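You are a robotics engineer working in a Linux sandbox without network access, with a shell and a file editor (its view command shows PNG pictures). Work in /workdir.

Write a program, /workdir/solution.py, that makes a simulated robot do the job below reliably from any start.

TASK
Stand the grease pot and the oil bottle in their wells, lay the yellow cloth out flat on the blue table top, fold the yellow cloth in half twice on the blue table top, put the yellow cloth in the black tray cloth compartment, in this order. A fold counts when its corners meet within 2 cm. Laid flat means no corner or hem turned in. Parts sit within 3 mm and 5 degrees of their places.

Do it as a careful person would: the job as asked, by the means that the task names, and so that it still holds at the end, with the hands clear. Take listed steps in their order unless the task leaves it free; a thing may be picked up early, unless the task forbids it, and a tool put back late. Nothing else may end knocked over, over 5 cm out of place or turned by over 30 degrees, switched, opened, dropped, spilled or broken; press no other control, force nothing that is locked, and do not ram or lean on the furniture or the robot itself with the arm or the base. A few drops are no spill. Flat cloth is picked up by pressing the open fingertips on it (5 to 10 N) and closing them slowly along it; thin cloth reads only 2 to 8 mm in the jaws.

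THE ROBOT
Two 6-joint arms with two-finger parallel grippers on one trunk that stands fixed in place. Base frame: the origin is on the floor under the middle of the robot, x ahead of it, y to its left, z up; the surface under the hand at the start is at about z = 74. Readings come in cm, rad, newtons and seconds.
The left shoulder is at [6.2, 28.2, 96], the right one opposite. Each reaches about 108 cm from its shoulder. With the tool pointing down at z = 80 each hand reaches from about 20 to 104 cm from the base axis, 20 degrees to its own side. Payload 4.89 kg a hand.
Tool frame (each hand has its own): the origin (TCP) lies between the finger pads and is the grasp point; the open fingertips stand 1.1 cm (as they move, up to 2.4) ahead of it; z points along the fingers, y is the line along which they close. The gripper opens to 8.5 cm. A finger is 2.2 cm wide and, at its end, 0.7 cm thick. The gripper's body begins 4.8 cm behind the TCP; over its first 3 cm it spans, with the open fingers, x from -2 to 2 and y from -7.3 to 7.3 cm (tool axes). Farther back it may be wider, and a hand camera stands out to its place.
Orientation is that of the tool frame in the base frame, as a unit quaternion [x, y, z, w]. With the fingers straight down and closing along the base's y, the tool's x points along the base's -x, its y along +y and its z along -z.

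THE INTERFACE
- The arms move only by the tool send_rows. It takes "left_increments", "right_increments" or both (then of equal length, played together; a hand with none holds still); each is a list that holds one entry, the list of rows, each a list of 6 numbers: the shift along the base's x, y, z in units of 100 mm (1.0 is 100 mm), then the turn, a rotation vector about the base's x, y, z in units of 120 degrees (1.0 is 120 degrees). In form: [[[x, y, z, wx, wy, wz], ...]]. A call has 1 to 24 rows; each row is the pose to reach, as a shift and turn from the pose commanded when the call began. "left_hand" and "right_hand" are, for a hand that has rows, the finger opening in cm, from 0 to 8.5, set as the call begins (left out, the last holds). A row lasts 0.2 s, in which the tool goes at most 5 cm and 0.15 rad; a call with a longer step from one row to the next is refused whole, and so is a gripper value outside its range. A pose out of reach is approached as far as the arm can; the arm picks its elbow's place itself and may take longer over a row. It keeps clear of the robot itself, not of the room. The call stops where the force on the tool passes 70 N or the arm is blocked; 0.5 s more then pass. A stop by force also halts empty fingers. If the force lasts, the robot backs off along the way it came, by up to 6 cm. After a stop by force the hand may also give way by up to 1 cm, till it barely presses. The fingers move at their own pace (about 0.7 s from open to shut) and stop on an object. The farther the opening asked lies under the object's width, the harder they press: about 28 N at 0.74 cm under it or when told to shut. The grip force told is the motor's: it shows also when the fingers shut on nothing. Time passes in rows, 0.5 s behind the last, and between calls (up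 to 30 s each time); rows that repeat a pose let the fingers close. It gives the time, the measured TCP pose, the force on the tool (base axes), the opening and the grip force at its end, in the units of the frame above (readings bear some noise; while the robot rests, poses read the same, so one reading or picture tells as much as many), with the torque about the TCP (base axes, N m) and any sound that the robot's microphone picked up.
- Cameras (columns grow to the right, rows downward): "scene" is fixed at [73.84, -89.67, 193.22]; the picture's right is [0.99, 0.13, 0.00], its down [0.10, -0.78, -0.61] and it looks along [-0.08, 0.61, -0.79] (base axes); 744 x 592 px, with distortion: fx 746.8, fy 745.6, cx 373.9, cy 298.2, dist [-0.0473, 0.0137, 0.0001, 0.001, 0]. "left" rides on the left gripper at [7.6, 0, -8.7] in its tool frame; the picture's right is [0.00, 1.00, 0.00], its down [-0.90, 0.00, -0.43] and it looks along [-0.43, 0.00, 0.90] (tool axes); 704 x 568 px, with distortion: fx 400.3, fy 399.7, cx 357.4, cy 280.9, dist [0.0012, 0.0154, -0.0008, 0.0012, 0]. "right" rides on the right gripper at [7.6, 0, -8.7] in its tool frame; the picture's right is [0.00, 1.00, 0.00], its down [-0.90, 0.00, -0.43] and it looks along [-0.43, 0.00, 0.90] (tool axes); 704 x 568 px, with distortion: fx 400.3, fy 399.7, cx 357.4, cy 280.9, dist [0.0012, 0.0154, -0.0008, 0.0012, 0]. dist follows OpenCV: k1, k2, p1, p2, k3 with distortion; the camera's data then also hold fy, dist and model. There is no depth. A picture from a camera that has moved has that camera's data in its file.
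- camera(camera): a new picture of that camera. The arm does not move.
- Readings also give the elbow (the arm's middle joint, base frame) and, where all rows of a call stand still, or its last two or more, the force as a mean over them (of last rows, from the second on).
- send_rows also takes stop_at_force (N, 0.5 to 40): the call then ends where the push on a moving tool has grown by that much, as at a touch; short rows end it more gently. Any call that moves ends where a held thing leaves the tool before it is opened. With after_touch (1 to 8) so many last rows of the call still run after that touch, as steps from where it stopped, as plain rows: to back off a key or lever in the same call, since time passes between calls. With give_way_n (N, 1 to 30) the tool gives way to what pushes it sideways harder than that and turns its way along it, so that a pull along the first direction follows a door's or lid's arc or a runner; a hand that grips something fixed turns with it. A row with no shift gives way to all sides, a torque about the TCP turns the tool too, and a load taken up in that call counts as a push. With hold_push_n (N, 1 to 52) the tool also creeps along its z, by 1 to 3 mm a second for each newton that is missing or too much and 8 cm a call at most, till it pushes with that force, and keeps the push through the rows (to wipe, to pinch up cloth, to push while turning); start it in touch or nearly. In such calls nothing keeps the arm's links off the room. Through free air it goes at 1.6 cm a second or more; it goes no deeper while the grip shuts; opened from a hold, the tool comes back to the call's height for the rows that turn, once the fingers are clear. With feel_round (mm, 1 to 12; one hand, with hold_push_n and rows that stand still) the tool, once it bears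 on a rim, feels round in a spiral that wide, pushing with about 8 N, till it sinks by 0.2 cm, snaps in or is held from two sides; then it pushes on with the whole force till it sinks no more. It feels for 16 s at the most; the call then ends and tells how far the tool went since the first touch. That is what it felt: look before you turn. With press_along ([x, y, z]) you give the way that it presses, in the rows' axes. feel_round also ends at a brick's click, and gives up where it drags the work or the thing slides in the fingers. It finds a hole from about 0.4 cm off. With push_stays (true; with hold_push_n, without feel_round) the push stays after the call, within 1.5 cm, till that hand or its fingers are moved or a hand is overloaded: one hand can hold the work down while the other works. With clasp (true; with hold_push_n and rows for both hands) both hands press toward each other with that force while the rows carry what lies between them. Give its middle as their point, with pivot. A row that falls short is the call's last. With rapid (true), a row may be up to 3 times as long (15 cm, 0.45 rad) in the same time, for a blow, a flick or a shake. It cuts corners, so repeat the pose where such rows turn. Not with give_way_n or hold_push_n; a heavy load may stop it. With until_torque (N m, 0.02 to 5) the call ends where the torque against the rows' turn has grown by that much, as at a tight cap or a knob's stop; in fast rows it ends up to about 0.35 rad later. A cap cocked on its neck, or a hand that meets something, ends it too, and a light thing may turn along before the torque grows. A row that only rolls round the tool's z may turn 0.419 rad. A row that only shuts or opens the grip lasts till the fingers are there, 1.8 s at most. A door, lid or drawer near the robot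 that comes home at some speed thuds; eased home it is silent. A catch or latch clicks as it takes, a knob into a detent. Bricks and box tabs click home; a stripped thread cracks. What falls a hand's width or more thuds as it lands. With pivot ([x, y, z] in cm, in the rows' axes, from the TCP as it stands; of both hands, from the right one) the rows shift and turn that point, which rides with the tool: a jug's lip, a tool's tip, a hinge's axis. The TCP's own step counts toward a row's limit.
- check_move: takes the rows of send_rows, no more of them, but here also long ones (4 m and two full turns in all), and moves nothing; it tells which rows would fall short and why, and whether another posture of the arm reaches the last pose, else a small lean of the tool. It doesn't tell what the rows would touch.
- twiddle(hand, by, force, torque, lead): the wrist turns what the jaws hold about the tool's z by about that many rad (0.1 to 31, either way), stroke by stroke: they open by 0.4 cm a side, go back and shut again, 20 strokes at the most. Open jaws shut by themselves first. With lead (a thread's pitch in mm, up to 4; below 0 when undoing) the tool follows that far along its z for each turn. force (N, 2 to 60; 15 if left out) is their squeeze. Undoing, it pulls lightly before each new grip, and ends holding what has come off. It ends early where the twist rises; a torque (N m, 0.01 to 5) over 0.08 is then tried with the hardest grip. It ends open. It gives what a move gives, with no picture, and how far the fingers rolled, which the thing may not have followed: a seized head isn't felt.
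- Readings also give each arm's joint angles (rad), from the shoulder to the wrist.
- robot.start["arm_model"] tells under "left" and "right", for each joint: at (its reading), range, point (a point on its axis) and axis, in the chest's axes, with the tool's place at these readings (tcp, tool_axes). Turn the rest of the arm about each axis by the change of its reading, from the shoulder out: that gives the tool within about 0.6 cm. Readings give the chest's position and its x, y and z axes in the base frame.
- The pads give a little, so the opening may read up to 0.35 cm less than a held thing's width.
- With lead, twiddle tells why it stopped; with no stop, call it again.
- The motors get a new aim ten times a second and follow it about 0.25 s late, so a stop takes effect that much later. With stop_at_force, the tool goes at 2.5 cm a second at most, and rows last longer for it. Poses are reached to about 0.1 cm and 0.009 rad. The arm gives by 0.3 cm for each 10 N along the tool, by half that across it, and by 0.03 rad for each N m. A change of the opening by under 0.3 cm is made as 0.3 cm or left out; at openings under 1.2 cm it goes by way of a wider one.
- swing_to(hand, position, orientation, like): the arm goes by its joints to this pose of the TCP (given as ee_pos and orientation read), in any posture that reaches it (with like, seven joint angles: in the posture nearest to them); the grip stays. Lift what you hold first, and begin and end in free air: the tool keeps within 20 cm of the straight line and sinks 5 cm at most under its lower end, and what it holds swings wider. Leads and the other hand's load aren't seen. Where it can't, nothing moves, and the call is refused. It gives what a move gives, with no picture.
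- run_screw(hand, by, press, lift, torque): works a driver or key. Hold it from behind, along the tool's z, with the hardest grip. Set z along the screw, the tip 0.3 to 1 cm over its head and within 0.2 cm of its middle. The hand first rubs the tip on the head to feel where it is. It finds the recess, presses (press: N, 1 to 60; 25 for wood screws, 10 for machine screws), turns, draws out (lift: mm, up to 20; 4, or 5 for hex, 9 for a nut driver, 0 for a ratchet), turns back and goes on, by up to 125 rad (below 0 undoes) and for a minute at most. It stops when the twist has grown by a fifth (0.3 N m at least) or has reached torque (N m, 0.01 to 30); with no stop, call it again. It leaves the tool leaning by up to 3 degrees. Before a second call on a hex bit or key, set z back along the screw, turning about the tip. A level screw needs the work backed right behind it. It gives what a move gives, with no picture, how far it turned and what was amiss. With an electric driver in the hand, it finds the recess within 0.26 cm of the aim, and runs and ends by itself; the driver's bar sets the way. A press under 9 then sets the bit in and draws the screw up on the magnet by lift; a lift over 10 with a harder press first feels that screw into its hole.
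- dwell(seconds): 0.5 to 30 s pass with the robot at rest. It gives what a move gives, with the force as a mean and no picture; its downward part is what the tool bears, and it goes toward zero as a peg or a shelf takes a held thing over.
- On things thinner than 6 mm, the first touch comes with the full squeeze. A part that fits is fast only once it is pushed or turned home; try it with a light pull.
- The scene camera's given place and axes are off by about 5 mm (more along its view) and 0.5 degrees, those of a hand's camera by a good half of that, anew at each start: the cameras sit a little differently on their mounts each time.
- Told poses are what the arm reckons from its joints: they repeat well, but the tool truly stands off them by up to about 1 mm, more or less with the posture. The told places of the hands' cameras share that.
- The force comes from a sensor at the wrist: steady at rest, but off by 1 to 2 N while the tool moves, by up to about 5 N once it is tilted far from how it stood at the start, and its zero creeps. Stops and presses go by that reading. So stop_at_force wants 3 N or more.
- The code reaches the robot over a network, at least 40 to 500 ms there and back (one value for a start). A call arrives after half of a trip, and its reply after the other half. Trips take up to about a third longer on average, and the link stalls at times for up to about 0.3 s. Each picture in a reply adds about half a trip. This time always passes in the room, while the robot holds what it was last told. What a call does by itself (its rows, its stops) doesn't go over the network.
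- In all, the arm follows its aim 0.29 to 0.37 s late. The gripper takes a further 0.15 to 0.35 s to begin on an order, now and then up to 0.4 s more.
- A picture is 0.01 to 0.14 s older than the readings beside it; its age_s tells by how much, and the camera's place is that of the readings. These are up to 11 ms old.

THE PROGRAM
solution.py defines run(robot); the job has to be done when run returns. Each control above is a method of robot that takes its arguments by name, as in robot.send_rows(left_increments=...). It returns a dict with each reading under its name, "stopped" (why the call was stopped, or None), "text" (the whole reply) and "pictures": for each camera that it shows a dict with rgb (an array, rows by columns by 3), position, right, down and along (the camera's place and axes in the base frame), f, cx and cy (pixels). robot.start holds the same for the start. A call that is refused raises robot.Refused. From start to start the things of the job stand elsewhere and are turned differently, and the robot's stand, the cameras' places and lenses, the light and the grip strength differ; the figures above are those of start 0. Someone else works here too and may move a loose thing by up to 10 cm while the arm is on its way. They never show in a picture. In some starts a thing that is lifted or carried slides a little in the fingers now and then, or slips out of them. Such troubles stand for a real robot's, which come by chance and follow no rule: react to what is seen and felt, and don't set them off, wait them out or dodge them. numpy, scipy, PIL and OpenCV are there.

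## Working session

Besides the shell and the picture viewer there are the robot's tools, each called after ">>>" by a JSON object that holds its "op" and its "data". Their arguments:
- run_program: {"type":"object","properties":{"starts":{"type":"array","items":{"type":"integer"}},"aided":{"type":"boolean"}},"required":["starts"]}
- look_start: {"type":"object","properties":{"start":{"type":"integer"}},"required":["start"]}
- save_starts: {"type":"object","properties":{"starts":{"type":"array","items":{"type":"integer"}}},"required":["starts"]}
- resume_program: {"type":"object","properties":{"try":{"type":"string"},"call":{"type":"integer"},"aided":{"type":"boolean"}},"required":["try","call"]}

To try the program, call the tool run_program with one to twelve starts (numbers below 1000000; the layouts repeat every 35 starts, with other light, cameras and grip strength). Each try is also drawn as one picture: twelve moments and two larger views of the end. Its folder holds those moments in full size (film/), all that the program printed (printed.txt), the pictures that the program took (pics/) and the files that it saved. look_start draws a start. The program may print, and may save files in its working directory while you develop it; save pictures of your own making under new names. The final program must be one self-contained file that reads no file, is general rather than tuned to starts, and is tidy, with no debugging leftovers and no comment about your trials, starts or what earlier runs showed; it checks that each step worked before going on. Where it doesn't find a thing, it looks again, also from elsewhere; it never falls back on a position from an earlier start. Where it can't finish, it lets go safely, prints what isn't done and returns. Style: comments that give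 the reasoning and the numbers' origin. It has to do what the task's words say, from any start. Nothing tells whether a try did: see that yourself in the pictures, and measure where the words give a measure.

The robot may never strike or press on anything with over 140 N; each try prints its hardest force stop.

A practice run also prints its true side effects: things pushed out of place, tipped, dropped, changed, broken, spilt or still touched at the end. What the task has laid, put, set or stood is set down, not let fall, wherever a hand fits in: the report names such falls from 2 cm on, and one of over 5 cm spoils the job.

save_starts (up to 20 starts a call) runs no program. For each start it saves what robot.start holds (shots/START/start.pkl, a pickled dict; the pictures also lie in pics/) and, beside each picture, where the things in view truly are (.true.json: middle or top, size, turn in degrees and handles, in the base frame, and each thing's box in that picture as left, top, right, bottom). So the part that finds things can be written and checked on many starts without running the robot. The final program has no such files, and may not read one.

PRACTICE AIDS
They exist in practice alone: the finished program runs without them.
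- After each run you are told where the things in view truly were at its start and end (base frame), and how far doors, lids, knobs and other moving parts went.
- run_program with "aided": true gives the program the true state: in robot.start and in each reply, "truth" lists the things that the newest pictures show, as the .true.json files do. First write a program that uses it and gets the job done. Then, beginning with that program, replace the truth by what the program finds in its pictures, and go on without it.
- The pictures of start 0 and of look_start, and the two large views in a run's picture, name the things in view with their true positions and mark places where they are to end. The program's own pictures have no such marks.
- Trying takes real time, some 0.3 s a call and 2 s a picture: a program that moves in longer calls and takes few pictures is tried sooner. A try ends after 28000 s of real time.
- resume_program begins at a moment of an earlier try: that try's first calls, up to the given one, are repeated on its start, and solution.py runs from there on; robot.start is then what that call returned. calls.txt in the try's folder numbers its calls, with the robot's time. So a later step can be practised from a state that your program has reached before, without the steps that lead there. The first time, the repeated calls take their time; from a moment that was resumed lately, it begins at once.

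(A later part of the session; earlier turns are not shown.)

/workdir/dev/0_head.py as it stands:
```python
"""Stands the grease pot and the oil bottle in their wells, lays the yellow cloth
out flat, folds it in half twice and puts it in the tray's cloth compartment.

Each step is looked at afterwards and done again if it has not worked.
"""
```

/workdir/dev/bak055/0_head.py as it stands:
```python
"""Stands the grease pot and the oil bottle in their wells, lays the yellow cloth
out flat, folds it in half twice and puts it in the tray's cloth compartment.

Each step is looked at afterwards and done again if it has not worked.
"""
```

```bash
cd /workdir && ls dev tools && wc -l dev/*.py | tail -30 && cat build.sh
```

```text
dev:
0_head.py
a_core.py
b_vision.py
bak052
bak055
c_bench.py
d_parts.py
dbg.py
e1.py
e10.py
e11.py
e12.py
e13.py
e14.py
e15.py
e16.py
e17.py
e18.py
e19.py
e2.py
e20.py
e3.py
e4.py
e5.py
e6.py
e7.py
e8.py
e9.py
e_cloth.py
explib.py
f_fold.py
old_e_cloth_029.txt
old_e_cloth_040.txt
old_f_fold_029.txt
old_f_fold_046.txt
r1.py
r10.py
r11.py
r12.py
r13.py
r14.py
r15.py
r2.py
r3.py
r4.py
r5.py
r6.py
r7.py
r8.py
r9.py
t_all.py
t_flat.py
t_parts.py
x2.py
x_common.py
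x_more.py
x_new.py
x_vis.py
z_main.py

tools:
dig.sh
ed.py
grid.py
mock.py
mont.py
names.py
off.py
pick.py
pk.py
rows.py
seq.py
st.py
    42 dev/e8.py
    59 dev/e9.py
   555 dev/e_cloth.py
    74 dev/explib.py
   260 dev/f_fold.py
     5 dev/r1.py
    20 dev/r10.py
     6 dev/r11.py
     5 dev/r12.py
     9 dev/r13.py
    14 dev/r14.py
    33 dev/r15.py
    35 dev/r2.py
    21 dev/r3.py
    24 dev/r4.py
    14 dev/r5.py
    24 dev/r6.py
    18 dev/r7.py
    21 dev/r8.py
    23 dev/r9.py
     3 dev/t_all.py
    10 dev/t_flat.py
     8 dev/t_parts.py
    46 dev/x2.py
   212 dev/x_common.py
    62 dev/x_more.py
    63 dev/x_new.py
    19 dev/x_vis.py
    62 dev/z_main.py
  3363 total
#!/bin/bash
# build.sh MAIN : development build;  build.sh final : the program itself
cd /workdir
if [ "$1" = final ]; then
  cat dev/0_head.py dev/a_core.py dev/b_vision.py dev/c_bench.py dev/d_parts.py dev/e_cloth.py dev/f_fold.py dev/z_main.py | grep -v '# DEV$' > solution.py
else
  cat dev/0_head.py dev/a_core.py dev/b_vision.py dev/c_bench.py dev/d_parts.py dev/e_cloth.py dev/f_fold.py dev/z_main.py dev/dbg.py "$@" > solution.py
fi
python3 tools/names.py; python3 -c "compile(open('/workdir/solution.py').read(),'s','exec')"
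```

```bash
cd /workdir && cat dev/0_head.py dev/a_core.py
```

```text
"""Stands the grease pot and the oil bottle in their wells, lays the yellow cloth
out flat, folds it in half twice and puts it in the tray's cloth compartment.

Each step is looked at afterwards and done again if it has not worked.
"""
import itertools
from typing import NamedTuple

import cv2
import numpy as np
from scipy.optimize import least_squares
from scipy.spatial.transform import Rotation

HANDS = ("left", "right")
SIDE = {"left": 1.0, "right": -1.0}
UP = np.array([0.0, 0.0, 1.0])


class Trouble(Exception):
    """A step cannot be finished; the message says why."""


# ---------------------------------------------------------------------------
# Geometry. Lengths are in cm and angles in rad, in the base frame.
# A hand's pose is [x, y, z, yaw, lean x, lean y]: the place of the shut
# fingertips, the turn about the vertical, and the way in which the fingers
# lean off the vertical, times the angle. At yaw 0 the jaws close along y and
# the hand's camera is on the robot's side of the fingers.
# ---------------------------------------------------------------------------

TIP = 2.45  # shut fingertips ahead of the TCP (robot data; a touch reads the same)
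FINGERS_DOWN = np.diag([-1.0, 1.0, -1.0])


def unit(v):
    return np.asarray(v, float) / max(np.linalg.norm(v), 1e-9)


def dist(a, b):
    return float(np.linalg.norm(np.subtract(a, b)))


def heading(v):
    return float(np.arctan2(v[1], v[0]))


def towards(angle):
    return np.array([np.cos(angle), np.sin(angle)])


def left_of(v):
    return np.array([-v[1], v[0]])


def wrap(angle, period=2 * np.pi):
    return (angle + period / 2) % period - period / 2


def pose(xy, z, yaw=0.0, lean=(0.0, 0.0)):
    return np.array([xy[0], xy[1], z, yaw, lean[0], lean[1]], float)


def raised(p, by):
    return p + [0, 0, by, 0, 0, 0]


def axes_of(p):
    """The tool's axes at pose p, as columns."""
    lean = cv2.Rodrigues(np.array([p[5], -p[4], 0.0]))[0]
    return lean @ cv2.Rodrigues(UP * p[3])[0] @ FINGERS_DOWN


def tcp_of(p):
    return p[:3] - TIP * axes_of(p)[:, 2]


def between(a, b, count):
    """count poses from a (left out) to b."""
    return [a + (b - a) * k / count for k in range(1, count + 1)]


# ---------------------------------------------------------------------------
# The arms' shape, to choose poses that are in reach and clear of each other,
# the table and the wall. The lengths are those of robot.start["arm_model"].
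# ---------------------------------------------------------------------------

ARM_FOOT = np.array([6.0, 42.0, 96.0])  # left arm's first axis, at shoulder height
SHOULDER_IN, WRIST_IN = 13.8, 13.3      # offsets out of the arm's plane
UPPER_ARM, FOREARM, WRIST_LINK, WRIST_TO_TCP = 42.5, 39.2, 10.0, 24.2
LONGEST = 80.0     # of 81.7 stretched out; beyond it the elbow has to race
ROLL_LIMIT = 2.9   # the last joint ends at 3.05


class Arm:
    """One arm's posture (elbow up, as it starts) with its hand at pose p."""

    def __init__(self, hand, p):
        side, tool = SIDE[hand], axes_of(p)
        foot = ARM_FOOT * [1, side, 1]
        tcp = p[:3] - TIP * tool[:, 2]
        wrist = tcp - WRIST_TO_TCP * tool[:, 2]
        span = max(dist(wrist[:2], foot[:2]), WRIST_IN + 1)
        self.bearing = heading(wrist - foot) + side * np.arcsin(WRIST_IN / span)
        ahead = np.append(towards(self.bearing), 0)
        across = np.append(left_of(ahead), 0)
        link = unit(np.cross(tool[:, 2], across))
        inner = wrist - WRIST_LINK * link
        outer = inner + side * WRIST_IN * across
        self.stretch = dist(outer, foot)
        cosine = (UPPER_ARM**2 + self.stretch**2 - FOREARM**2) / (2 * UPPER_ARM * self.stretch)
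        rise = np.arctan2(outer[2] - foot[2], (outer - foot) @ ahead) + np.arccos(np.clip(cosine, -1, 1))
        elbow = foot + UPPER_ARM * (np.cos(rise) * ahead + np.sin(rise) * UP)
        inwards = -side * SHOULDER_IN * across
        self.fits = 22 < self.stretch <= LONGEST and abs(p[3] - self.bearing) < ROLL_LIMIT

        def on_tool(x, y, z):
            return tcp + tool @ [x, y, z]

        # Rods (from, to, radius); the joints' housings overhang by about 2 cm.
        self.rods = [
            (foot + inwards, elbow + inwards, 6.5),
            (elbow, outer, 5.0),
            (outer + 2 * side * across, inner, 5.0),
            (inner - 2 * link, wrist, 5.0),
            (wrist - 2 * tool[:, 2], on_tool(0, 0, -10), 4.5),
            (on_tool(0, 0, -11), on_tool(7.6, 0, -9.7), 2.8),  # camera
            (on_tool(0, -5, -6), on_tool(0, 5, -6), 2.3),      # knuckles
        ]

    def balls(self):
        """The rods as rows of (x, y, z, radius)."""
        rows = []
        for a, b, radius in self.rods:
            along = np.linspace(0, 1, int(dist(a, b) / 4) + 2)[:, None]
            rows.append(np.column_stack([a + along * (b - a), np.full(len(along), radius)]))
        return np.vstack(rows)


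def fingers_at(p, gap):
    """The two fingers as rows of (x, y, z, radius); they thicken towards the knuckles."""
    tool = axes_of(p)
    return np.array([[*(p[:3] + tool @ [0, side * (gap / 2 + out), -back]), radius]
                     for side in (-1, 1) for out, back, radius in ((0.1, 1.2, 1.1), (0.3, 3, 1.2), (1.2, 5, 1.7))])


def clearance(left, right):
    """The least gap between the two arms at these poses."""
    a, b = Arm("left", left).balls(), Arm("right", right).balls()
    gaps = np.linalg.norm(a[:, None, :3] - b[None, :, :3], axis=2) - a[:, None, 3] - b[None, :, 3]
    return float(gaps.min())


def within_reach(hand, p, along=None, most=1.0):
    """p, leaning outwards by as little as brings it into reach.

    A lean pulls the wrist back towards the shoulder. With along (a unit
    vector), the fingers lean only along that line.
    """
    outwards = unit(p[:2] - ARM_FOOT[:2] * [1, SIDE[hand]])
    way = outwards if along is None else along * np.sign(along @ outwards)
    for angle in np.arange(0, most + 0.01, 0.04):
        leaning = p + np.r_[0, 0, 0, 0, angle * way]
        if Arm(hand, leaning).stretch <= LONGEST - 0.5:
            break
    return leaning


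# ---------------------------------------------------------------------------
# Moving and feeling
# ---------------------------------------------------------------------------

ROW_TURN = 0.13  # rad in a row, of the 0.15 allowed
OPEN = 8.5


class Body:
    """The robot's controls, in terms of poses."""

    def __init__(self, robot):
        self.robot = robot
        self.readings = robot.start

    def at(self, hand):
        tool = Rotation.from_quat(self.readings[hand + "_orientation"]).as_matrix()
        fingers = tool[:, 2]
        lean = unit(fingers[:2]) * np.arccos(np.clip(-fingers[2], -1, 1))
        upright = cv2.Rodrigues(np.array([-lean[1], lean[0], 0.0]))[0] @ tool
        tip = np.array(self.readings[hand + "_ee_pos"]) + TIP * fingers
        p = pose(tip, tip[2], heading(-upright[:, 0]), lean)
        bearing = Arm(hand, p).bearing
        p[3] = bearing + wrap(p[3] - bearing)  # the side on which the last joint stands
        return p

    def gap(self, hand):
        return self.readings[hand + "_finger_gap"]

    def squeeze(self, hand):
        return self.readings[hand + "_grasp_force"]

    def force(self, hand):
        return np.array(self.readings[hand + "_contact_force"])

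    def send(self, rows, jaws=None, **options):
        for hand, hand_rows in rows.items():
            options[hand + "_increments"] = [hand_rows]
            if jaws and hand in jaws:
                options[hand + "_hand"] = float(np.clip(jaws[hand], 0, OPEN))
        self.readings = self.robot.send_rows(**options)

    def stay(self, hands, rows=1, jaws=None, **options):
        self.send({hand: [[0.0] * 6] * rows for hand in hands}, jaws, **options)

    def set_jaws(self, jaws):
        self.stay(list(jaws), 1, jaws)

    def follow(self, paths, speed=4.5, jaws=None, **options):
        """Takes each hand through its poses (equally many for both), at speed cm a row.

        Tells whether the hands arrived without a stop.
        """
        paths = {hand: np.array([self.at(hand), *poses]) for hand, poses in paths.items()}
        costs = []
        for path in paths.values():
            steps = np.diff(path, axis=0)
            turns = np.linalg.norm(steps[:, 3:], axis=1)
            shifts = np.linalg.norm(steps[:, :3], axis=1) + TIP * np.linalg.norm(steps[:, 4:], axis=1)
            costs.append(np.maximum(shifts / speed, turns / ROW_TURN))
        marks = np.r_[0, np.cumsum(np.max(costs, axis=0) + 1e-6)]
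        count = int(np.ceil(marks[-1]))
        samples = np.linspace(0, marks[-1], count + 1)[1:]
        for part in np.array_split(samples, int(np.ceil(count / 24))):
            rows, goals = {}, {}
            for hand, path in paths.items():
                now = self.at(hand)
                poses = np.column_stack([np.interp(part, marks, column) for column in path.T])
                rows[hand] = [self.row(now, p) for p in poses]
                goals[hand] = poses[-1]
            self.send(rows, jaws, **options)
            short = any(dist(self.at(hand)[:3], goal[:3]) > 1.0 or abs(self.at(hand)[3] - goal[3]) > 0.1
                        for hand, goal in goals.items())
            if self.readings["stopped"] or short:
                return False
        return True

    def carry(self, paths, speed):
        """As follow, but goes on after a stop: a call also ends where a hand loses its hold."""
        if not self.follow(paths, speed):
            misses = sum(np.linalg.norm(np.array(path)[:, :3] - self.at(hand)[:3], axis=1) for hand, path in paths.items())
            rest = min(np.argmin(misses) + 1, len(misses) - 1)
            self.follow({hand: path[rest:] for hand, path in paths.items()}, speed)

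    def move(self, goals, speed=4.5, jaws=None, **options):
        return self.follow({hand: [p] for hand, p in goals.items()}, speed, jaws, **options)

    @staticmethod
    def row(start, goal):
        """A row of send_rows: its units are 10 cm and 120 degrees."""
        turn = Rotation.from_matrix(axes_of(goal) @ axes_of(start).T).as_rotvec()
        return [*map(float, (tcp_of(goal) - tcp_of(start)) / 10), *map(float, turn / np.radians(120))]

    def picture(self, camera):
        return self.robot.camera(camera=camera)["pictures"][camera]
```

```bash
cd /workdir && cat dev/f_fold.py
```

```text
# ---------------------------------------------------------------------------
# Folding. Both hands pinch one side of the cloth at its ends, carry it over in
# an arc and lay it on the other side, whose corners they look at on the way.
# ---------------------------------------------------------------------------

HALF = CLOTH_SIDE / 2
LAYER = 0.125  # what each layer adds to the height at which the outline is seen


class End(NamedTuple):
    """One end of the side that is carried over."""
    start: np.ndarray  # the corner that is pinched
    goal: np.ndarray   # the corner that it is to meet
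    aside: np.ndarray  # outwards, along the side
    inset: float       # of the pinch, from the corner along the side
    spare: float       # how much further than the pinched length the corner reaches, once it is smoothed
    pinches: tuple


class Fold(NamedTuple):
    ends: dict   # by hand
    grips: dict
    way: np.ndarray
    lean: float  # of the fingers as they let go

    def releases(self, shifts=None):
        """Where the hands let go, if the goals have moved by shifts."""
        places, starts = [], [grip.poses()[1][:2] for grip in self.grips.values()]
        for (hand, end), start in zip(self.ends.items(), starts):
            reach = self.grips[hand].pinches[0].holds + end.spare
            places.append(end.goal + ((start - end.start) @ end.aside) * end.aside - reach * self.way + (shifts[hand] if shifts else 0))
        # A hem that is pulled taut between the hands would spring back when let go.
        excess = max(dist(*places) - dist(*starts) + 0.4, 0) * unit(places[1] - places[0])
        return dict(zip(self.ends, (places[0] + excess / 2, places[1] - excess / 2)))

    def arcs(self, shifts=None):
        """The poses from grip to release. The cloth hangs straight under the fingers, so that it drags nothing along."""
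        arcs, low = {}, release_height(self.lean)
        for hand, release in self.releases(shifts).items():
            grip = self.grips[hand].poses()[1]
            top = dist(grip[:2], release) / 2 - 1.5
            splay = (grip[4:] @ left_of(self.way)) * left_of(self.way)
            stations = [(0.02, 1.8, 0), (0.2, 0.45 * top, 0), (0.46, top, 0), (0.55, top - 0.5, 0.2),
                        (0.8, low + 0.4 * (top - low), 0.8), (1, low, 1)]
            arcs[hand] = [within_reach(hand, pose(grip[:2] + share * (release - grip[:2]), TABLE_Z + z, grip[3],
                                                  splay - leaning * self.lean * self.way)) for share, z, leaning in stations]
        return arcs


def plan_fold(bench, ends):
    """Which hand takes which end, and how. Where the ends are close, the hands splay to keep their wrists apart."""
    way, plans = unit(sum(end.goal - end.start for end in ends)), []
    splays = [(0, 0), (0, 0.2), (0, 0.3), (0, 0.4), (0, 0.5), (0, 0.6), (0.1, 0.6), (0.2, 0.6), (0.3, 0.6)]
    for hands, turns, splay in itertools.product((HANDS, HANDS[::-1]), itertools.product((-1, 0, 1), repeat=2), splays):
        grips = {hand: Grip(hand, end.start - end.inset * end.aside, way, -end.aside, closing_along(way, turn * np.pi), end.pinches, by)
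                 for hand, end, turn, by in zip(hands, ends, turns, splay)}
        poses = {hand: grip.poses() for hand, grip in grips.items()}
        if passable(bench, poses, 0):
            cost = sum((9 if grip.pinches[0] is SCOOP else 3) * abs(poses[hand][0][4:] @ grip.along)
                       + 0.3 * (towards(grip.yaw) @ grip.along < 0) for hand, grip in grips.items())
            plans += [(cost - 2 * lean, Fold(dict(zip(hands, ends)), grips, way, lean)) for lean in LEANS]
    for _, fold in sorted(plans, key=lambda plan: plan[0]):
        if passable(bench, fold.arcs(), 0.5):
            log('FOLD plan', list(fold.grips), fold.lean, [g.poses()[0][3:].round(2).tolist() for g in fold.grips.values()], [a[-1][4:].round(2).tolist() for a in fold.arcs().values()])  # DEV
            return fold
    raise Trouble("the cloth lies out of reach for folding")


def shift_of(bench, hand, end, way):
    """How far the goal has moved (the pinch drags the cloth along), as the hand sees it; None if it does not."""
    view = TopView(bench.shoot(hand), end.goal, 10, CLOTH_Z + 0.1, 20)
    along, aside = (view.places - end.goal) @ way, (view.places - end.goal) @ end.aside
    cloth = cv2.morphologyEx(view.yellow().astype(np.uint8), cv2.MORPH_OPEN, disc(2)) > 0
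    near_end = cloth & (aside > -2.5)
    if near_end.sum() < view.scale**2:
        return None
    shift = np.array([along[near_end].max(), 0])
    shift[1] = aside[cloth & (along > shift[0] - 1.5)].max()
    just_past = (np.abs(along - shift[0]) < 0.5) & (np.abs(aside - shift[1]) < 0.5)
    log('SHIFT', hand, shift.round(2), view.seen[just_past].all())  # DEV
    return shift @ [way, end.aside] if np.abs(shift).max() < 3 and view.seen[just_past].all() else None


def carry_over(bench, fold):
    body = bench.body
    body.carry({hand: poses[:-1] for hand, poses in fold.arcs().items()}, speed=1.5)
    shifts = {hand: shift_of(bench, hand, end, fold.way) for hand, end in fold.ends.items()}
    seen = [shift for shift in shifts.values() if shift is not None] + [np.zeros(2)]
    arcs = fold.arcs({hand: seen[0] if shift is None else shift for hand, shift in shifts.items()})
    body.carry({hand: poses[-1:] for hand, poses in arcs.items()}, speed=1)
    log('HELD', [(body.gap(h), body.force(h).round(1).tolist()) for h in fold.ends])  # DEV
    let_go_of_hem(body, HANDS, fold.way)


def find_folded(bench, near, layers):
    return find_cloth(bench, near, 38, TABLE_Z + LAYER * layers)


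def is_folded(cloth, layers):
    """Whether the outline is the rectangle that so many layers make, with no flap turned back on it.

    A layer that ends 2 cm off the others makes the rectangle 1 cm wider. The creases take up to 1.3 cm.
    """
    if not is_neat(cloth):
        return False
    quad = Quadrangle(cloth)
    excess = np.sort(quad.sides) - [HALF, HALF, 4 * HALF / layers, 4 * HALF / layers]
    log('FOLDED?', layers, excess.round(1), quad.missing.round(1), quad.dents.round(1), 'ridges', len(ridges_of(cloth, 1)), len(ridges_of(cloth, 2)))  # DEV
    return (excess.min() > -1.5 and excess.max() < 1.8 and quad.missing.max() < 1.5 and quad.dents.max() < 1.2
            and len(ridges_of(cloth, 2)) < 150)


def smooth_fold(bench, near, way, layers):
    """Smooths the corners that the pinches have creased, and whatever else stands up along that side; gives the outline."""
    cloth = find_folded(bench, near, layers)
    report(f'carried{layers}', cloth)  # DEV
    for first in (True, False, False):
        if not is_neat(cloth):
            break
        right, left = Quadrangle(cloth).facing(way)[:2]
        along = unit(left - right)
        ridges = (ridges_of(cloth, 1.2) - right) @ np.array([along, left_of(along)]).T  # along the side, back from it
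        ridges = ridges[ridges[:, 1] < 8]
        if not first and len(ridges) < 60:
            break
        places = [1.05, dist(left, right) - 1.05]
        if not first:
            places = [np.clip(ridges[np.argmax(ridges[:, 1]), 0], *places)]
        for place in places:
            behind = ridges[np.abs(ridges[:, 0] - place) < 2.5, 1].max(initial=0) + 0.7
            log('SWEEP', round(place, 1), round(behind, 1), len(ridges))  # DEV
            smooth(bench, right + place * along, way, max(behind, 3.5))
        cloth = find_folded(bench, cloth.middle, layers)
        report(f'smoothed{layers}', cloth)  # DEV
    return cloth


def fold_in_half(bench, cloth, way, layers):
    """Folds the cloth, which has so many layers, along way; gives its outline afterwards.

    Seen along way, the second fold has the cloth's corners on its right and the first crease on its left.
    Pressing level on those two loose corners, the outer finger would pass over the lower one, so they are scooped.
    """
    single = (PLAIN, LEANING, SCOOP)
    for _ in range(3):
        right_goal, left_goal, left, right = Quadrangle(cloth).facing(way)
        aside = unit(right + right_goal - left - left_goal)
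        ends = [End(right, right_goal, aside, 1.3, 0.0, single), End(left, left_goal, -aside, 1.3, 0.0, single)]
        if layers == 2:
            ends = [ends[0]._replace(inset=1.5, spare=0.3, pinches=(SCOOP,) * 3), ends[1]._replace(spare=0.3)]
        fold = plan_fold(bench, ends)
        grips = take(bench, cloth, fold.grips)
        if grips:
            carry_over(bench, fold._replace(grips=grips))
            cloth = smooth_fold(bench, (cloth.middle + (right_goal + left_goal) / 2) / 2, fold.way, 2 * layers)
            if not is_folded(cloth, 2 * layers):
                raise Trouble("the corners of a fold do not meet")
            return cloth
        cloth = find_cloth(bench, cloth.middle) if layers == 1 else find_folded(bench, cloth.middle, layers)
        if not (unevenness(cloth) <= 1 if layers == 1 else is_folded(cloth, layers)):
            break
    raise Trouble("the cloth's corners cannot be pinched up for a fold")


# ---------------------------------------------------------------------------
# Putting the packet away. Pinched from above it would open, so one hand pins
# it while the other slides a finger under its folded edge, the nose; by that
# it is drawn over the tray's wall.
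# ---------------------------------------------------------------------------

BITE = 3.6  # how far the fingers reach over and under the nose


def take_by_nose(bench, cloth):
    """Grips the packet's nose with the left hand; gives the way in which the nose points, or None."""
    body, gap, pin_gap = bench.body, 3.0, 5.0
    quad = Quadrangle(cloth)
    corners = quad.facing(bench.tray.axes[1])
    out = -left_of(unit(corners[1] - corners[0]))
    offsets = cloth.outline - quad.middle
    nose = quad.middle + out * np.max(offsets[np.abs(offsets @ left_of(out)) < 1.5] @ out)

    def wedge(inside, z=TABLE_Z, aside=0.0):
        """The pose with the lower finger's outer edge so far under the nose, at height z."""
        reach, short = gap / 2 + 0.7, tips_short(gap)
        return pose(nose + aside * left_of(out) - (inside + reach * np.cos(lean) + short * np.sin(lean)) * out,
                    z + reach * np.sin(lean) - short * np.cos(lean), closing_along(out, 0), -lean * out)

    for lean in (0.85, 0.8, 0.75, 0.7):  # as flat as leaves the wrist clear of the bottle
        pin = within_reach("right", pose(nose - 6 * out, TABLE_Z, closing_along(left_of(out), heading(out)), (1.15 - lean) * out))
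        if passable(bench, {"left": [wedge(-2), wedge(BITE)], "right": [pin, pin]}, 0.4):
            break
    else:
        raise Trouble("the folded cloth lies out of reach")
    if not hover(bench, cloth, {"right": raised(pin, 10), "left": wedge(-4, TABLE_Z + 8)}, {"right": pin_gap, "left": gap}):
        return None
    body.move({"right": raised(pin, 3 - tips_short(pin_gap))})
    body.move({"right": raised(pin, -1.5)}, speed=0.5, stop_at_force=4)
    body.stay(["right"], 2, hold_push_n=4, push_stays=True)
    body.move({"left": wedge(-2, TABLE_Z + 1)})
    body.move({"left": wedge(-2, TABLE_Z - 1)}, speed=0.5, stop_at_force=3)
    z = body.at("left")[2] - wedge(-2, 0)[2] + 0.05
    # Sawing from side to side, the finger works its way under the nose instead of pushing it.
    body.follow({"left": [wedge(-2, z)] + [wedge(inside, z, 0.9 * (-1)**k * (0 < k < 12))
                                           for k, inside in enumerate(np.linspace(-0.7, BITE, 13))]}, speed=0.5)
    body.set_jaws({"left": 1.5})
    body.set_jaws({"left": 0})
    log('WEDGED', lean, body.gap('left'), body.squeeze('left'))  # DEV
    body.follow(bench.ways_to({"right": PARK["right"]})[0])
    if holding(body, ["left"]):
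        return out
    let_go_of_nose(body, out)
    return None


def let_go_of_nose(body, out):
    body.set_jaws({"left": 2.5})
    off = body.at("left") + [*(1.5 * out), 0.5, 0, 0, 0]
    backwards = np.r_[-axes_of(off)[:, 2], 0, 0, 0]
    body.follow({"left": [off, off + 5 * backwards, raised(off + 6 * backwards, 5)]}, speed=1)


def draw_into_tray(bench, out):
    """Draws the packet by its raised nose over the wall, with its open corners trailing, and lets go."""
    body, across, tail = bench.body, bench.tray.axes[1], HALF - BITE
    start = body.at("left")
    flat = np.linalg.norm(start[4:])
    stations = [(-4, 5, flat), (tail - 1, 5, flat), (tail + 1, 4.5, flat - 0.05), (tail + 2.85, 1.9, 0.7)]  # past the wall, height, lean
    way = [start + [*(0.3 * out), 1.5, 0, 0, 0], pose(start[:2] + 3 * out, TABLE_Z + 5, start[3], start[4:])]
    way += [pose(bench.tray.point((0, TRAY_LOW[1] + past)), TABLE_Z + z, closing_along(across, start[3]), -lean * across)
            for past, z, lean in stations]
    body.carry({"left": way}, speed=1)
    body.picture('left', 'down'); stack('down')  # DEV
    let_go_of_nose(body, across)


def put_away(bench, cloth):
    for _ in range(3):
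        for part in PARTS:  # measures anew where they and the tray stand
            in_well(bench, bench.nearer(bench.tray.origin), part)
        cloth = find_folded(bench, cloth.middle, 4)
        if not is_folded(cloth, 4):
            break
        out = take_by_nose(bench, cloth)
        if out is not None:
            draw_into_tray(bench, out)
            cloth = find_cloth(bench, bench.tray.origin, 38, TRAY_FLOOR + 4 * LAYER)
            stack('drawn')  # DEV
            if is_neat(cloth):  # on the way the loose corners have risen again
                right, left = Quadrangle(cloth).facing(-bench.tray.axes[1])[:2]
                smooth(bench, right + 1.05 * unit(left - right), -bench.tray.axes[1])
            bench.find_tray(bench.nearer(bench.tray.origin))
            cloth = find_cloth(bench, bench.tray.origin, 38, TRAY_FLOOR + 4 * LAYER)
            log('IN TRAY', bench.tray.local(cloth.outline).min(0).round(1), bench.tray.local(cloth.outline).max(0).round(1)); stack('end')  # DEV
            if is_folded(cloth, 4) and bench.tray.inside(cloth.outline).min() > -0.2:
                return
            break
    raise Trouble("the cloth does not come to lie folded in its compartment")
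```

```bash
cd /workdir && sed -n 1,300p dev/e_cloth.py
```

```text
# ---------------------------------------------------------------------------
# Seeing the cloth: its outline, its corners, and the ridges on it.
# ---------------------------------------------------------------------------

CLOTH_SIDE = 31.3  # as it lies, from top views
CLOTH_Z = TABLE_Z + 0.15
AHEAD = np.array([1.0, 0.0])


def cloth_in(bench, shot, near, size=70, z=CLOTH_Z):
    """The cloth's outline in the shot, or None. The bounds keep the cork top and the bottle out."""
    view = TopView(shot, near, size, z, 10)
    mask = view.yellow() & view.within(bench.low - 4, bench.high - [0, 1.5])
    patches = view.patches(cv2.morphologyEx(mask.astype(np.uint8), cv2.MORPH_OPEN, disc(1)), 60, join=0.4)
    return patches[0] if patches else None


def find_cloth(bench, near, height=46, z=CLOTH_Z):
    """The cloth's whole outline, seen from nearly straight above."""
    middle = (bench.low + bench.high) / 2
    elsewhere = [middle + offset for offset in ((0, -10), (-12, 15), (15, 10), (0, -25))]
    for attempt in range(7):
        # The picture reaches less far towards the robot than past the fingers.
        shot = bench.look(bench.nearer(near), near - [height / 20, 0], height)
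        cloth = cloth_in(bench, shot, near, 90 if attempt else 70, z)
        if cloth is not None and cloth.whole and dist(cloth.middle, near) < 8:
            return cloth
        if cloth is None:
            near, height = elsewhere[attempt % len(elsewhere)], 58
        else:
            near, height = cloth.box.mean(0), height if cloth.whole else min(height + 7, 62)
    raise Trouble("the cloth is not to be seen in full")


def lies_as_seen(bench, hand, cloth, xy):
    """Whether the hand's camera shows no bare table round xy where the outline has cloth."""
    view = TopView(bench.shoot(hand), xy, 30, CLOTH_Z, 4)
    margin = 1.0 if is_neat(cloth) else 2.5  # a heap hides table behind it
    return np.sum(view.inside(cloth, margin) & view.hued(185, 230, 0.1)) < 5 * view.scale**2


def ridges_of(cloth, margin):
    """The places, so far inside the outline, where the shade changes steeply; each stands for a square millimetre.

    On smooth cloth the brightness changes by under a half in a cm; at the edge of a flap by more than its whole.
    """
    view = cloth.view
    shade = cv2.GaussianBlur(np.log(view.rgb.sum(axis=2) + 0.05), (0, 0), 1.2)
    return view.places[view.inside(cloth, margin) & (np.hypot(*np.gradient(shade)) * view.scale > 0.8)]


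def evenly(outline, step=0.1):
    """The outline, anticlockwise, in equal steps."""
    ring = outline if cv2.contourArea(outline.astype(np.float32), True) > 0 else outline[::-1]
    ring = np.mean([np.roll(ring, k, axis=0) for k in (-1, 0, 1)], axis=0)
    ring = np.vstack([ring, ring[:1]])
    along = np.r_[0, np.cumsum(np.linalg.norm(np.diff(ring, axis=0), axis=1))]
    marks = np.arange(0, along[-1], step)
    return np.column_stack([np.interp(marks, along, column) for column in ring.T])


def line_through(points):
    """A point on the best line, its direction (from the first point to the last), and the scatter."""
    middle = points.mean(0)
    _, spreads, axes = np.linalg.svd(points - middle, full_matrices=False)
    return middle, axes[0] * np.sign(axes[0] @ (points[-1] - points[0])), spreads[1] / np.sqrt(len(points))


def crossing(a, b):
    """Where two lines from line_through meet."""
    return a[0] + a[1] * ((b[0] - a[0]) @ left_of(b[1])) / (a[1] @ left_of(b[1]))


class Corner(NamedTuple):
    tip: np.ndarray
    inwards: np.ndarray
    doubt: float  # about 1 for a true corner lying flat, 5 or more for a fold


def corners_of(cloth):
    """The outline's pointed places. A true corner has straight hems at right angles and a sharp tip."""
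    ring = evenly(cloth.outline)
    back, ahead = (np.roll(ring, k, axis=0) - ring for k in (20, -20))
    angles = (np.arctan2(back[:, 1], back[:, 0]) - np.arctan2(ahead[:, 1], ahead[:, 0])) % (2 * np.pi)
    corners = []
    for k in np.flatnonzero(angles < 2.45):
        if angles[k] > np.take(angles, range(k - 18, k + 19), mode="wrap").min():
            continue
        hems = [line_through(np.take(ring, k + way * np.arange(5, 36), axis=0, mode="wrap")) for way in (-1, 1)]
        angle = np.arccos(np.clip(hems[0][1] @ hems[1][1], -1, 1))
        blunt = dist(crossing(*hems), ring[k]) if 0.3 < angle < 2.7 else 1.5
        doubt = np.linalg.norm([(angle - np.pi / 2) / 0.14, blunt / 0.22, hems[0][2] / 0.06, hems[1][2] / 0.06])
        corners.append(Corner(ring[k], unit(unit(back[k]) + unit(ahead[k])), float(doubt)))
    # Any bulge will do where no corner can be had.
    for k in np.flatnonzero(angles < 3.1):
        if all(dist(ring[k], corner.tip) > 4 for corner in corners):
            corners.append(Corner(ring[k], unit(left_of(ahead[k] - back[k])), 12.0))
    return sorted(corners, key=lambda corner: corner.doubt)


class Quadrangle:
    """The four straight sides that fit an outline, and how far it falls short of each corner and strays from each side."""

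    def __init__(self, patch):
        ring, lines, dents = evenly(patch.outline), [], []
        box = patch.box if cv2.contourArea(patch.box.astype(np.float32), True) > 0 else patch.box[::-1]
        marks = [np.argmin(np.linalg.norm(ring - corner, axis=1)) for corner in box]
        for a, b in zip(marks, np.roll(marks, -1)):
            points = np.take(ring, np.arange(a, a + max((b - a) % len(ring), 24)), axis=0, mode="wrap")
            points = points[len(points) // 12:-len(points) // 12]
            lines.append(line_through(points))
            dents.append(np.abs((points - lines[-1][0]) @ left_of(lines[-1][1])).max())
        self.corners = np.array([crossing(lines[k - 1], lines[k]) for k in range(4)])  # anticlockwise
        self.middle, self.dents = self.corners.mean(0), np.array(dents)
        self.sides = np.linalg.norm(np.roll(self.corners, -1, axis=0) - self.corners, axis=1)
        self.missing = np.array([max(-patch.depth_of(corner), 0) for corner in self.corners])

    def facing(self, way):
        """The corners, anticlockwise from the right end of the side that faces this way."""
        sides = np.roll(self.corners, -1, axis=0) - self.corners
        return np.roll(self.corners, -np.argmax([unit(side) @ left_of(way) for side in sides]), axis=0)


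def is_neat(cloth):
    return cloth.area > 0.88 * cloth.width * cloth.length


def is_open(cloth):
    return cloth.area > 0.9 * CLOTH_SIDE**2 and is_neat(cloth)


def unevenness(cloth):
    """1 or less where the cloth lies flat: all of it shows, with straight hems and four corners."""
    if not is_open(cloth):
        return np.inf
    quad = Quadrangle(cloth)
    log('QUAD', round(cloth.area), quad.sides.round(1), quad.missing.round(1), quad.dents.round(1), 'ridges', len(ridges_of(cloth, 1)), own_offsets(quad.corners))  # DEV
    shortfall = CLOTH_SIDE - quad.sides
    return max(quad.missing.max() / 1.2, quad.dents.max() / 0.7, shortfall.max() / 1.5, (shortfall[:2] + shortfall[2:]).max() / 1.6)


# ---------------------------------------------------------------------------
# Pinching the cloth up and smoothing it
# ---------------------------------------------------------------------------

EMPTY = 0.03  # empty jaws read 0, one layer 0.07 or more


class Pinch(NamedTuple):
    """A way to pinch up the cloth's edge."""
    gap: float      # of the jaws as they come down
    outside: float  # how far off the edge the outer finger then stands
    lean: float     # inwards, so that the outer finger runs on the table beside thick cloth
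    slide: float    # inwards, before the jaws shut
    holds: float    # the length of cloth that it takes up


PLAIN = Pinch(2.6, 0.0, 0.0, 0.0, 2.6)
LEANING = Pinch(3.2, 0.5, 0.1, 0.0, 2.7)
SCOOP = Pinch(3.5, 0.7, 0.2, 1.5, 3.3)  # takes loose layers together
DEEP = Pinch(4.0, -1.0, 0.0, 0.0, 5.0)


def closing_along(direction, prefer):
    """The yaw nearest to prefer at which the jaws close along direction."""
    return prefer + wrap(heading(direction) - np.pi / 2 - prefer, np.pi)


def tips_short(gap):
    """How far open fingertips stand behind shut ones; the fingers swing on 5.7 cm links."""
    return 5.7 - np.sqrt(5.7**2 - max(gap / 2 - 0.5, 0)**2)


def on_table(hand, xy, yaw, lean=(0.0, 0.0)):
    """A pinching pose; to reach far it leans only so that both fingertips still touch."""
    p = within_reach(hand, pose(xy, TABLE_Z, yaw, lean), towards(yaw), most=0.5)
    return raised(p, 1.1 * np.sin(np.linalg.norm(p[4:])))


class Grip(NamedTuple):
    """Where and how a hand pinches."""
    hand: str
    edge: np.ndarray     # the place on the cloth's edge
    inwards: np.ndarray  # from there into the cloth
    along: np.ndarray    # the edge, away from the corner
    yaw: float
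    pinches: tuple       # the first is used, the others are in reserve
    splay: float = 0.0   # a lean along the edge

    def poses(self):
        """Where the fingers come down, and where they shut."""
        pinch, closing = self.pinches[0], left_of(towards(self.yaw))
        closing = closing * np.sign(closing @ self.inwards)
        p = on_table(self.hand, self.edge + (pinch.gap / 2 - pinch.outside) * self.inwards, self.yaw, self.splay * self.along)
        # Leaning sideways, only the fingertips' corners touch, 1 cm from their middles.
        p[:2] += np.clip(p[4:] @ self.along / 0.15, 0, 1) * self.along
        p += [0, 0, pinch.gap / 2 * np.sin(pinch.lean), 0, *(pinch.lean * closing)]
        return p, p + [*(pinch.slide * closing), 0, 0, 0, 0]

    def possible(self, bench):
        return all(Arm(self.hand, p).fits and bench.room(self.hand, p, self.pinches[0].gap) > 0.1 for p in self.poses())


def passable(bench, ways, margin=1.0):
    """Whether the hands' poses are all in reach and clear of the room and of each other."""
    return (all(Arm(hand, p).fits and bench.room(hand, p) > margin for hand, way in ways.items() for p in way)
            and (len(ways) == 1 or min(map(clearance, ways["left"], ways["right"])) > margin))


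def hover(bench, cloth, poses, jaws):
    """Takes the hands to these poses over the cloth; tells whether it still lies where it was seen."""
    bench.travel(poses, jaws)
    if all(lies_as_seen(bench, hand, cloth, p[:2]) for hand, p in poses.items()):
        return True
    if dist(find_cloth(bench, cloth.middle).middle, cloth.middle) > 1:
        return False
    bench.travel(poses, jaws)
    return True


def holding(body, hands=HANDS):
    return [hand for hand in hands if body.gap(hand) > EMPTY]


def pinch_up(body, grips, push):
    """Presses the open fingertips on the cloth with push newtons, shuts them slowly and lifts them a little."""
    gaps = {grip.hand: grip.pinches[0].gap for grip in grips}
    poses = {grip.hand: grip.poses() for grip in grips}
    body.move({hand: raised(down, 1.4) for hand, (down, _) in poses.items()}, speed=3)
    body.move({hand: raised(down, -1.1) for hand, (down, _) in poses.items()}, speed=0.5, stop_at_force=4)
    body.stay(poses, 2, hold_push_n=push)
    if any(grip.pinches[0].slide for grip in grips):
        body.move({hand: body.at(hand) + shut - down for hand, (down, shut) in poses.items()}, speed=0.4, hold_push_n=5)
    for share in (0.5, 0):
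        body.stay(poses, 2, {hand: 1.5 + share * (gap - 1.5) for hand, gap in gaps.items()}, hold_push_n=push + 1)
    body.set_jaws(dict.fromkeys(poses, 0))
    first = [(body.gap(hand), body.squeeze(hand)) for hand in poses]  # DEV
    # On the table the fingertips may stick short of the full squeeze.
    body.follow({hand: [raised(body.at(hand), up) for up in (0.2, 1.5)] for hand in poses}, speed=0.2)
    log('PINCH', [(g.hand[0], 'PLSD'[(PLAIN, LEANING, SCOOP, DEEP).index(g.pinches[0])], f, body.gap(g.hand), body.squeeze(g.hand)) for g, f in zip(grips, first)])  # DEV


def next_try(bench, grip):
    """The grip with its next pinch, at the place where the hand's camera now shows the cloth's edge."""
    bench.body.move({grip.hand: raised(grip.poses()[0], 8)}, jaws={grip.hand: grip.pinches[1].gap})
    view = TopView(bench.shoot(grip.hand), grip.edge, 7, CLOTH_Z, 10)
    offsets = view.places[view.yellow()] - grip.edge
    depths = offsets[np.abs(offsets @ left_of(grip.inwards)) < 1] @ grip.inwards
    shift = np.percentile(depths, 2) if len(depths) > 100 else 0
    log('RETRY', grip.hand, round(shift, 2))  # DEV
    return grip._replace(edge=grip.edge + shift * grip.inwards, pinches=grip.pinches[1:])


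def take(bench, cloth, grips):
    """Pinches the cloth up; a hand that comes up empty tries again. Gives the grips that hold, or None after letting go."""
    body, grips = bench.body, dict(grips)
    if not hover(bench, cloth, {hand: raised(grip.poses()[0], 10) for hand, grip in grips.items()},
                 {hand: grip.pinches[0].gap for hand, grip in grips.items()}):
        return None
    pinch_up(body, grips.values(), 6)
    for hand in grips:
        while not holding(body, [hand]) and len(grips[hand].pinches) > 1:
            grips[hand] = next_try(bench, grips[hand])
            if grips[hand].possible(bench):
                pinch_up(body, [grips[hand]], 8)
            else:
                body.set_jaws({hand: 0})
    if len(holding(body, grips)) == len(grips):
        return grips
    body.set_jaws(dict.fromkeys(grips, 2.5))
    return None


def let_go_of_hem(body, hands, way):
    """Opens the hands just over the table and draws them off along way."""
    if any(body.at(hand)[2] > TABLE_Z + 4 for hand in hands):  # they have been held up on the way down
        body.move({hand: raised(body.at(hand), TABLE_Z + 2.8 - body.at(hand)[2]) for hand in hands}, speed=0.5, stop_at_force=5)
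    body.set_jaws(dict.fromkeys(hands, 2.5))
    body.follow({hand: [within_reach(hand, body.at(hand) + [*(3.5 * way), up, 0, 0, 0]) for up in (0.3, 6)] for hand in hands}, speed=1.5)


def smooth(bench, edge, out, stroke=3.5, bend=1.2):
    """Irons a turned-up tip outwards, up to edge, by opening the jaws on the cloth.

    The tip springs back unless it is bent a little the other way, so the fingers then close by bend and open again.
    """
    body, narrow, span = bench.body, 1.4, 3.6
    wide = min(narrow + stroke, OPEN)

    def at(hand, yaw, gap, back=0.0):
        """The pose with the outer finger so far back from the edge."""
        return on_table(hand, edge - (0.55 + back + gap / 2) * out, yaw)

    def work(p, gaps, push):
        """The hand shifts by half of each change in the jaws: the inner finger stays put and pins the cloth."""
        body.move({hand: raised(p, -1.5)}, speed=0.5, stop_at_force=4)
        body.stay([hand], 2, hold_push_n=push)
        for before, gap in zip(gaps, gaps[1:]):
```

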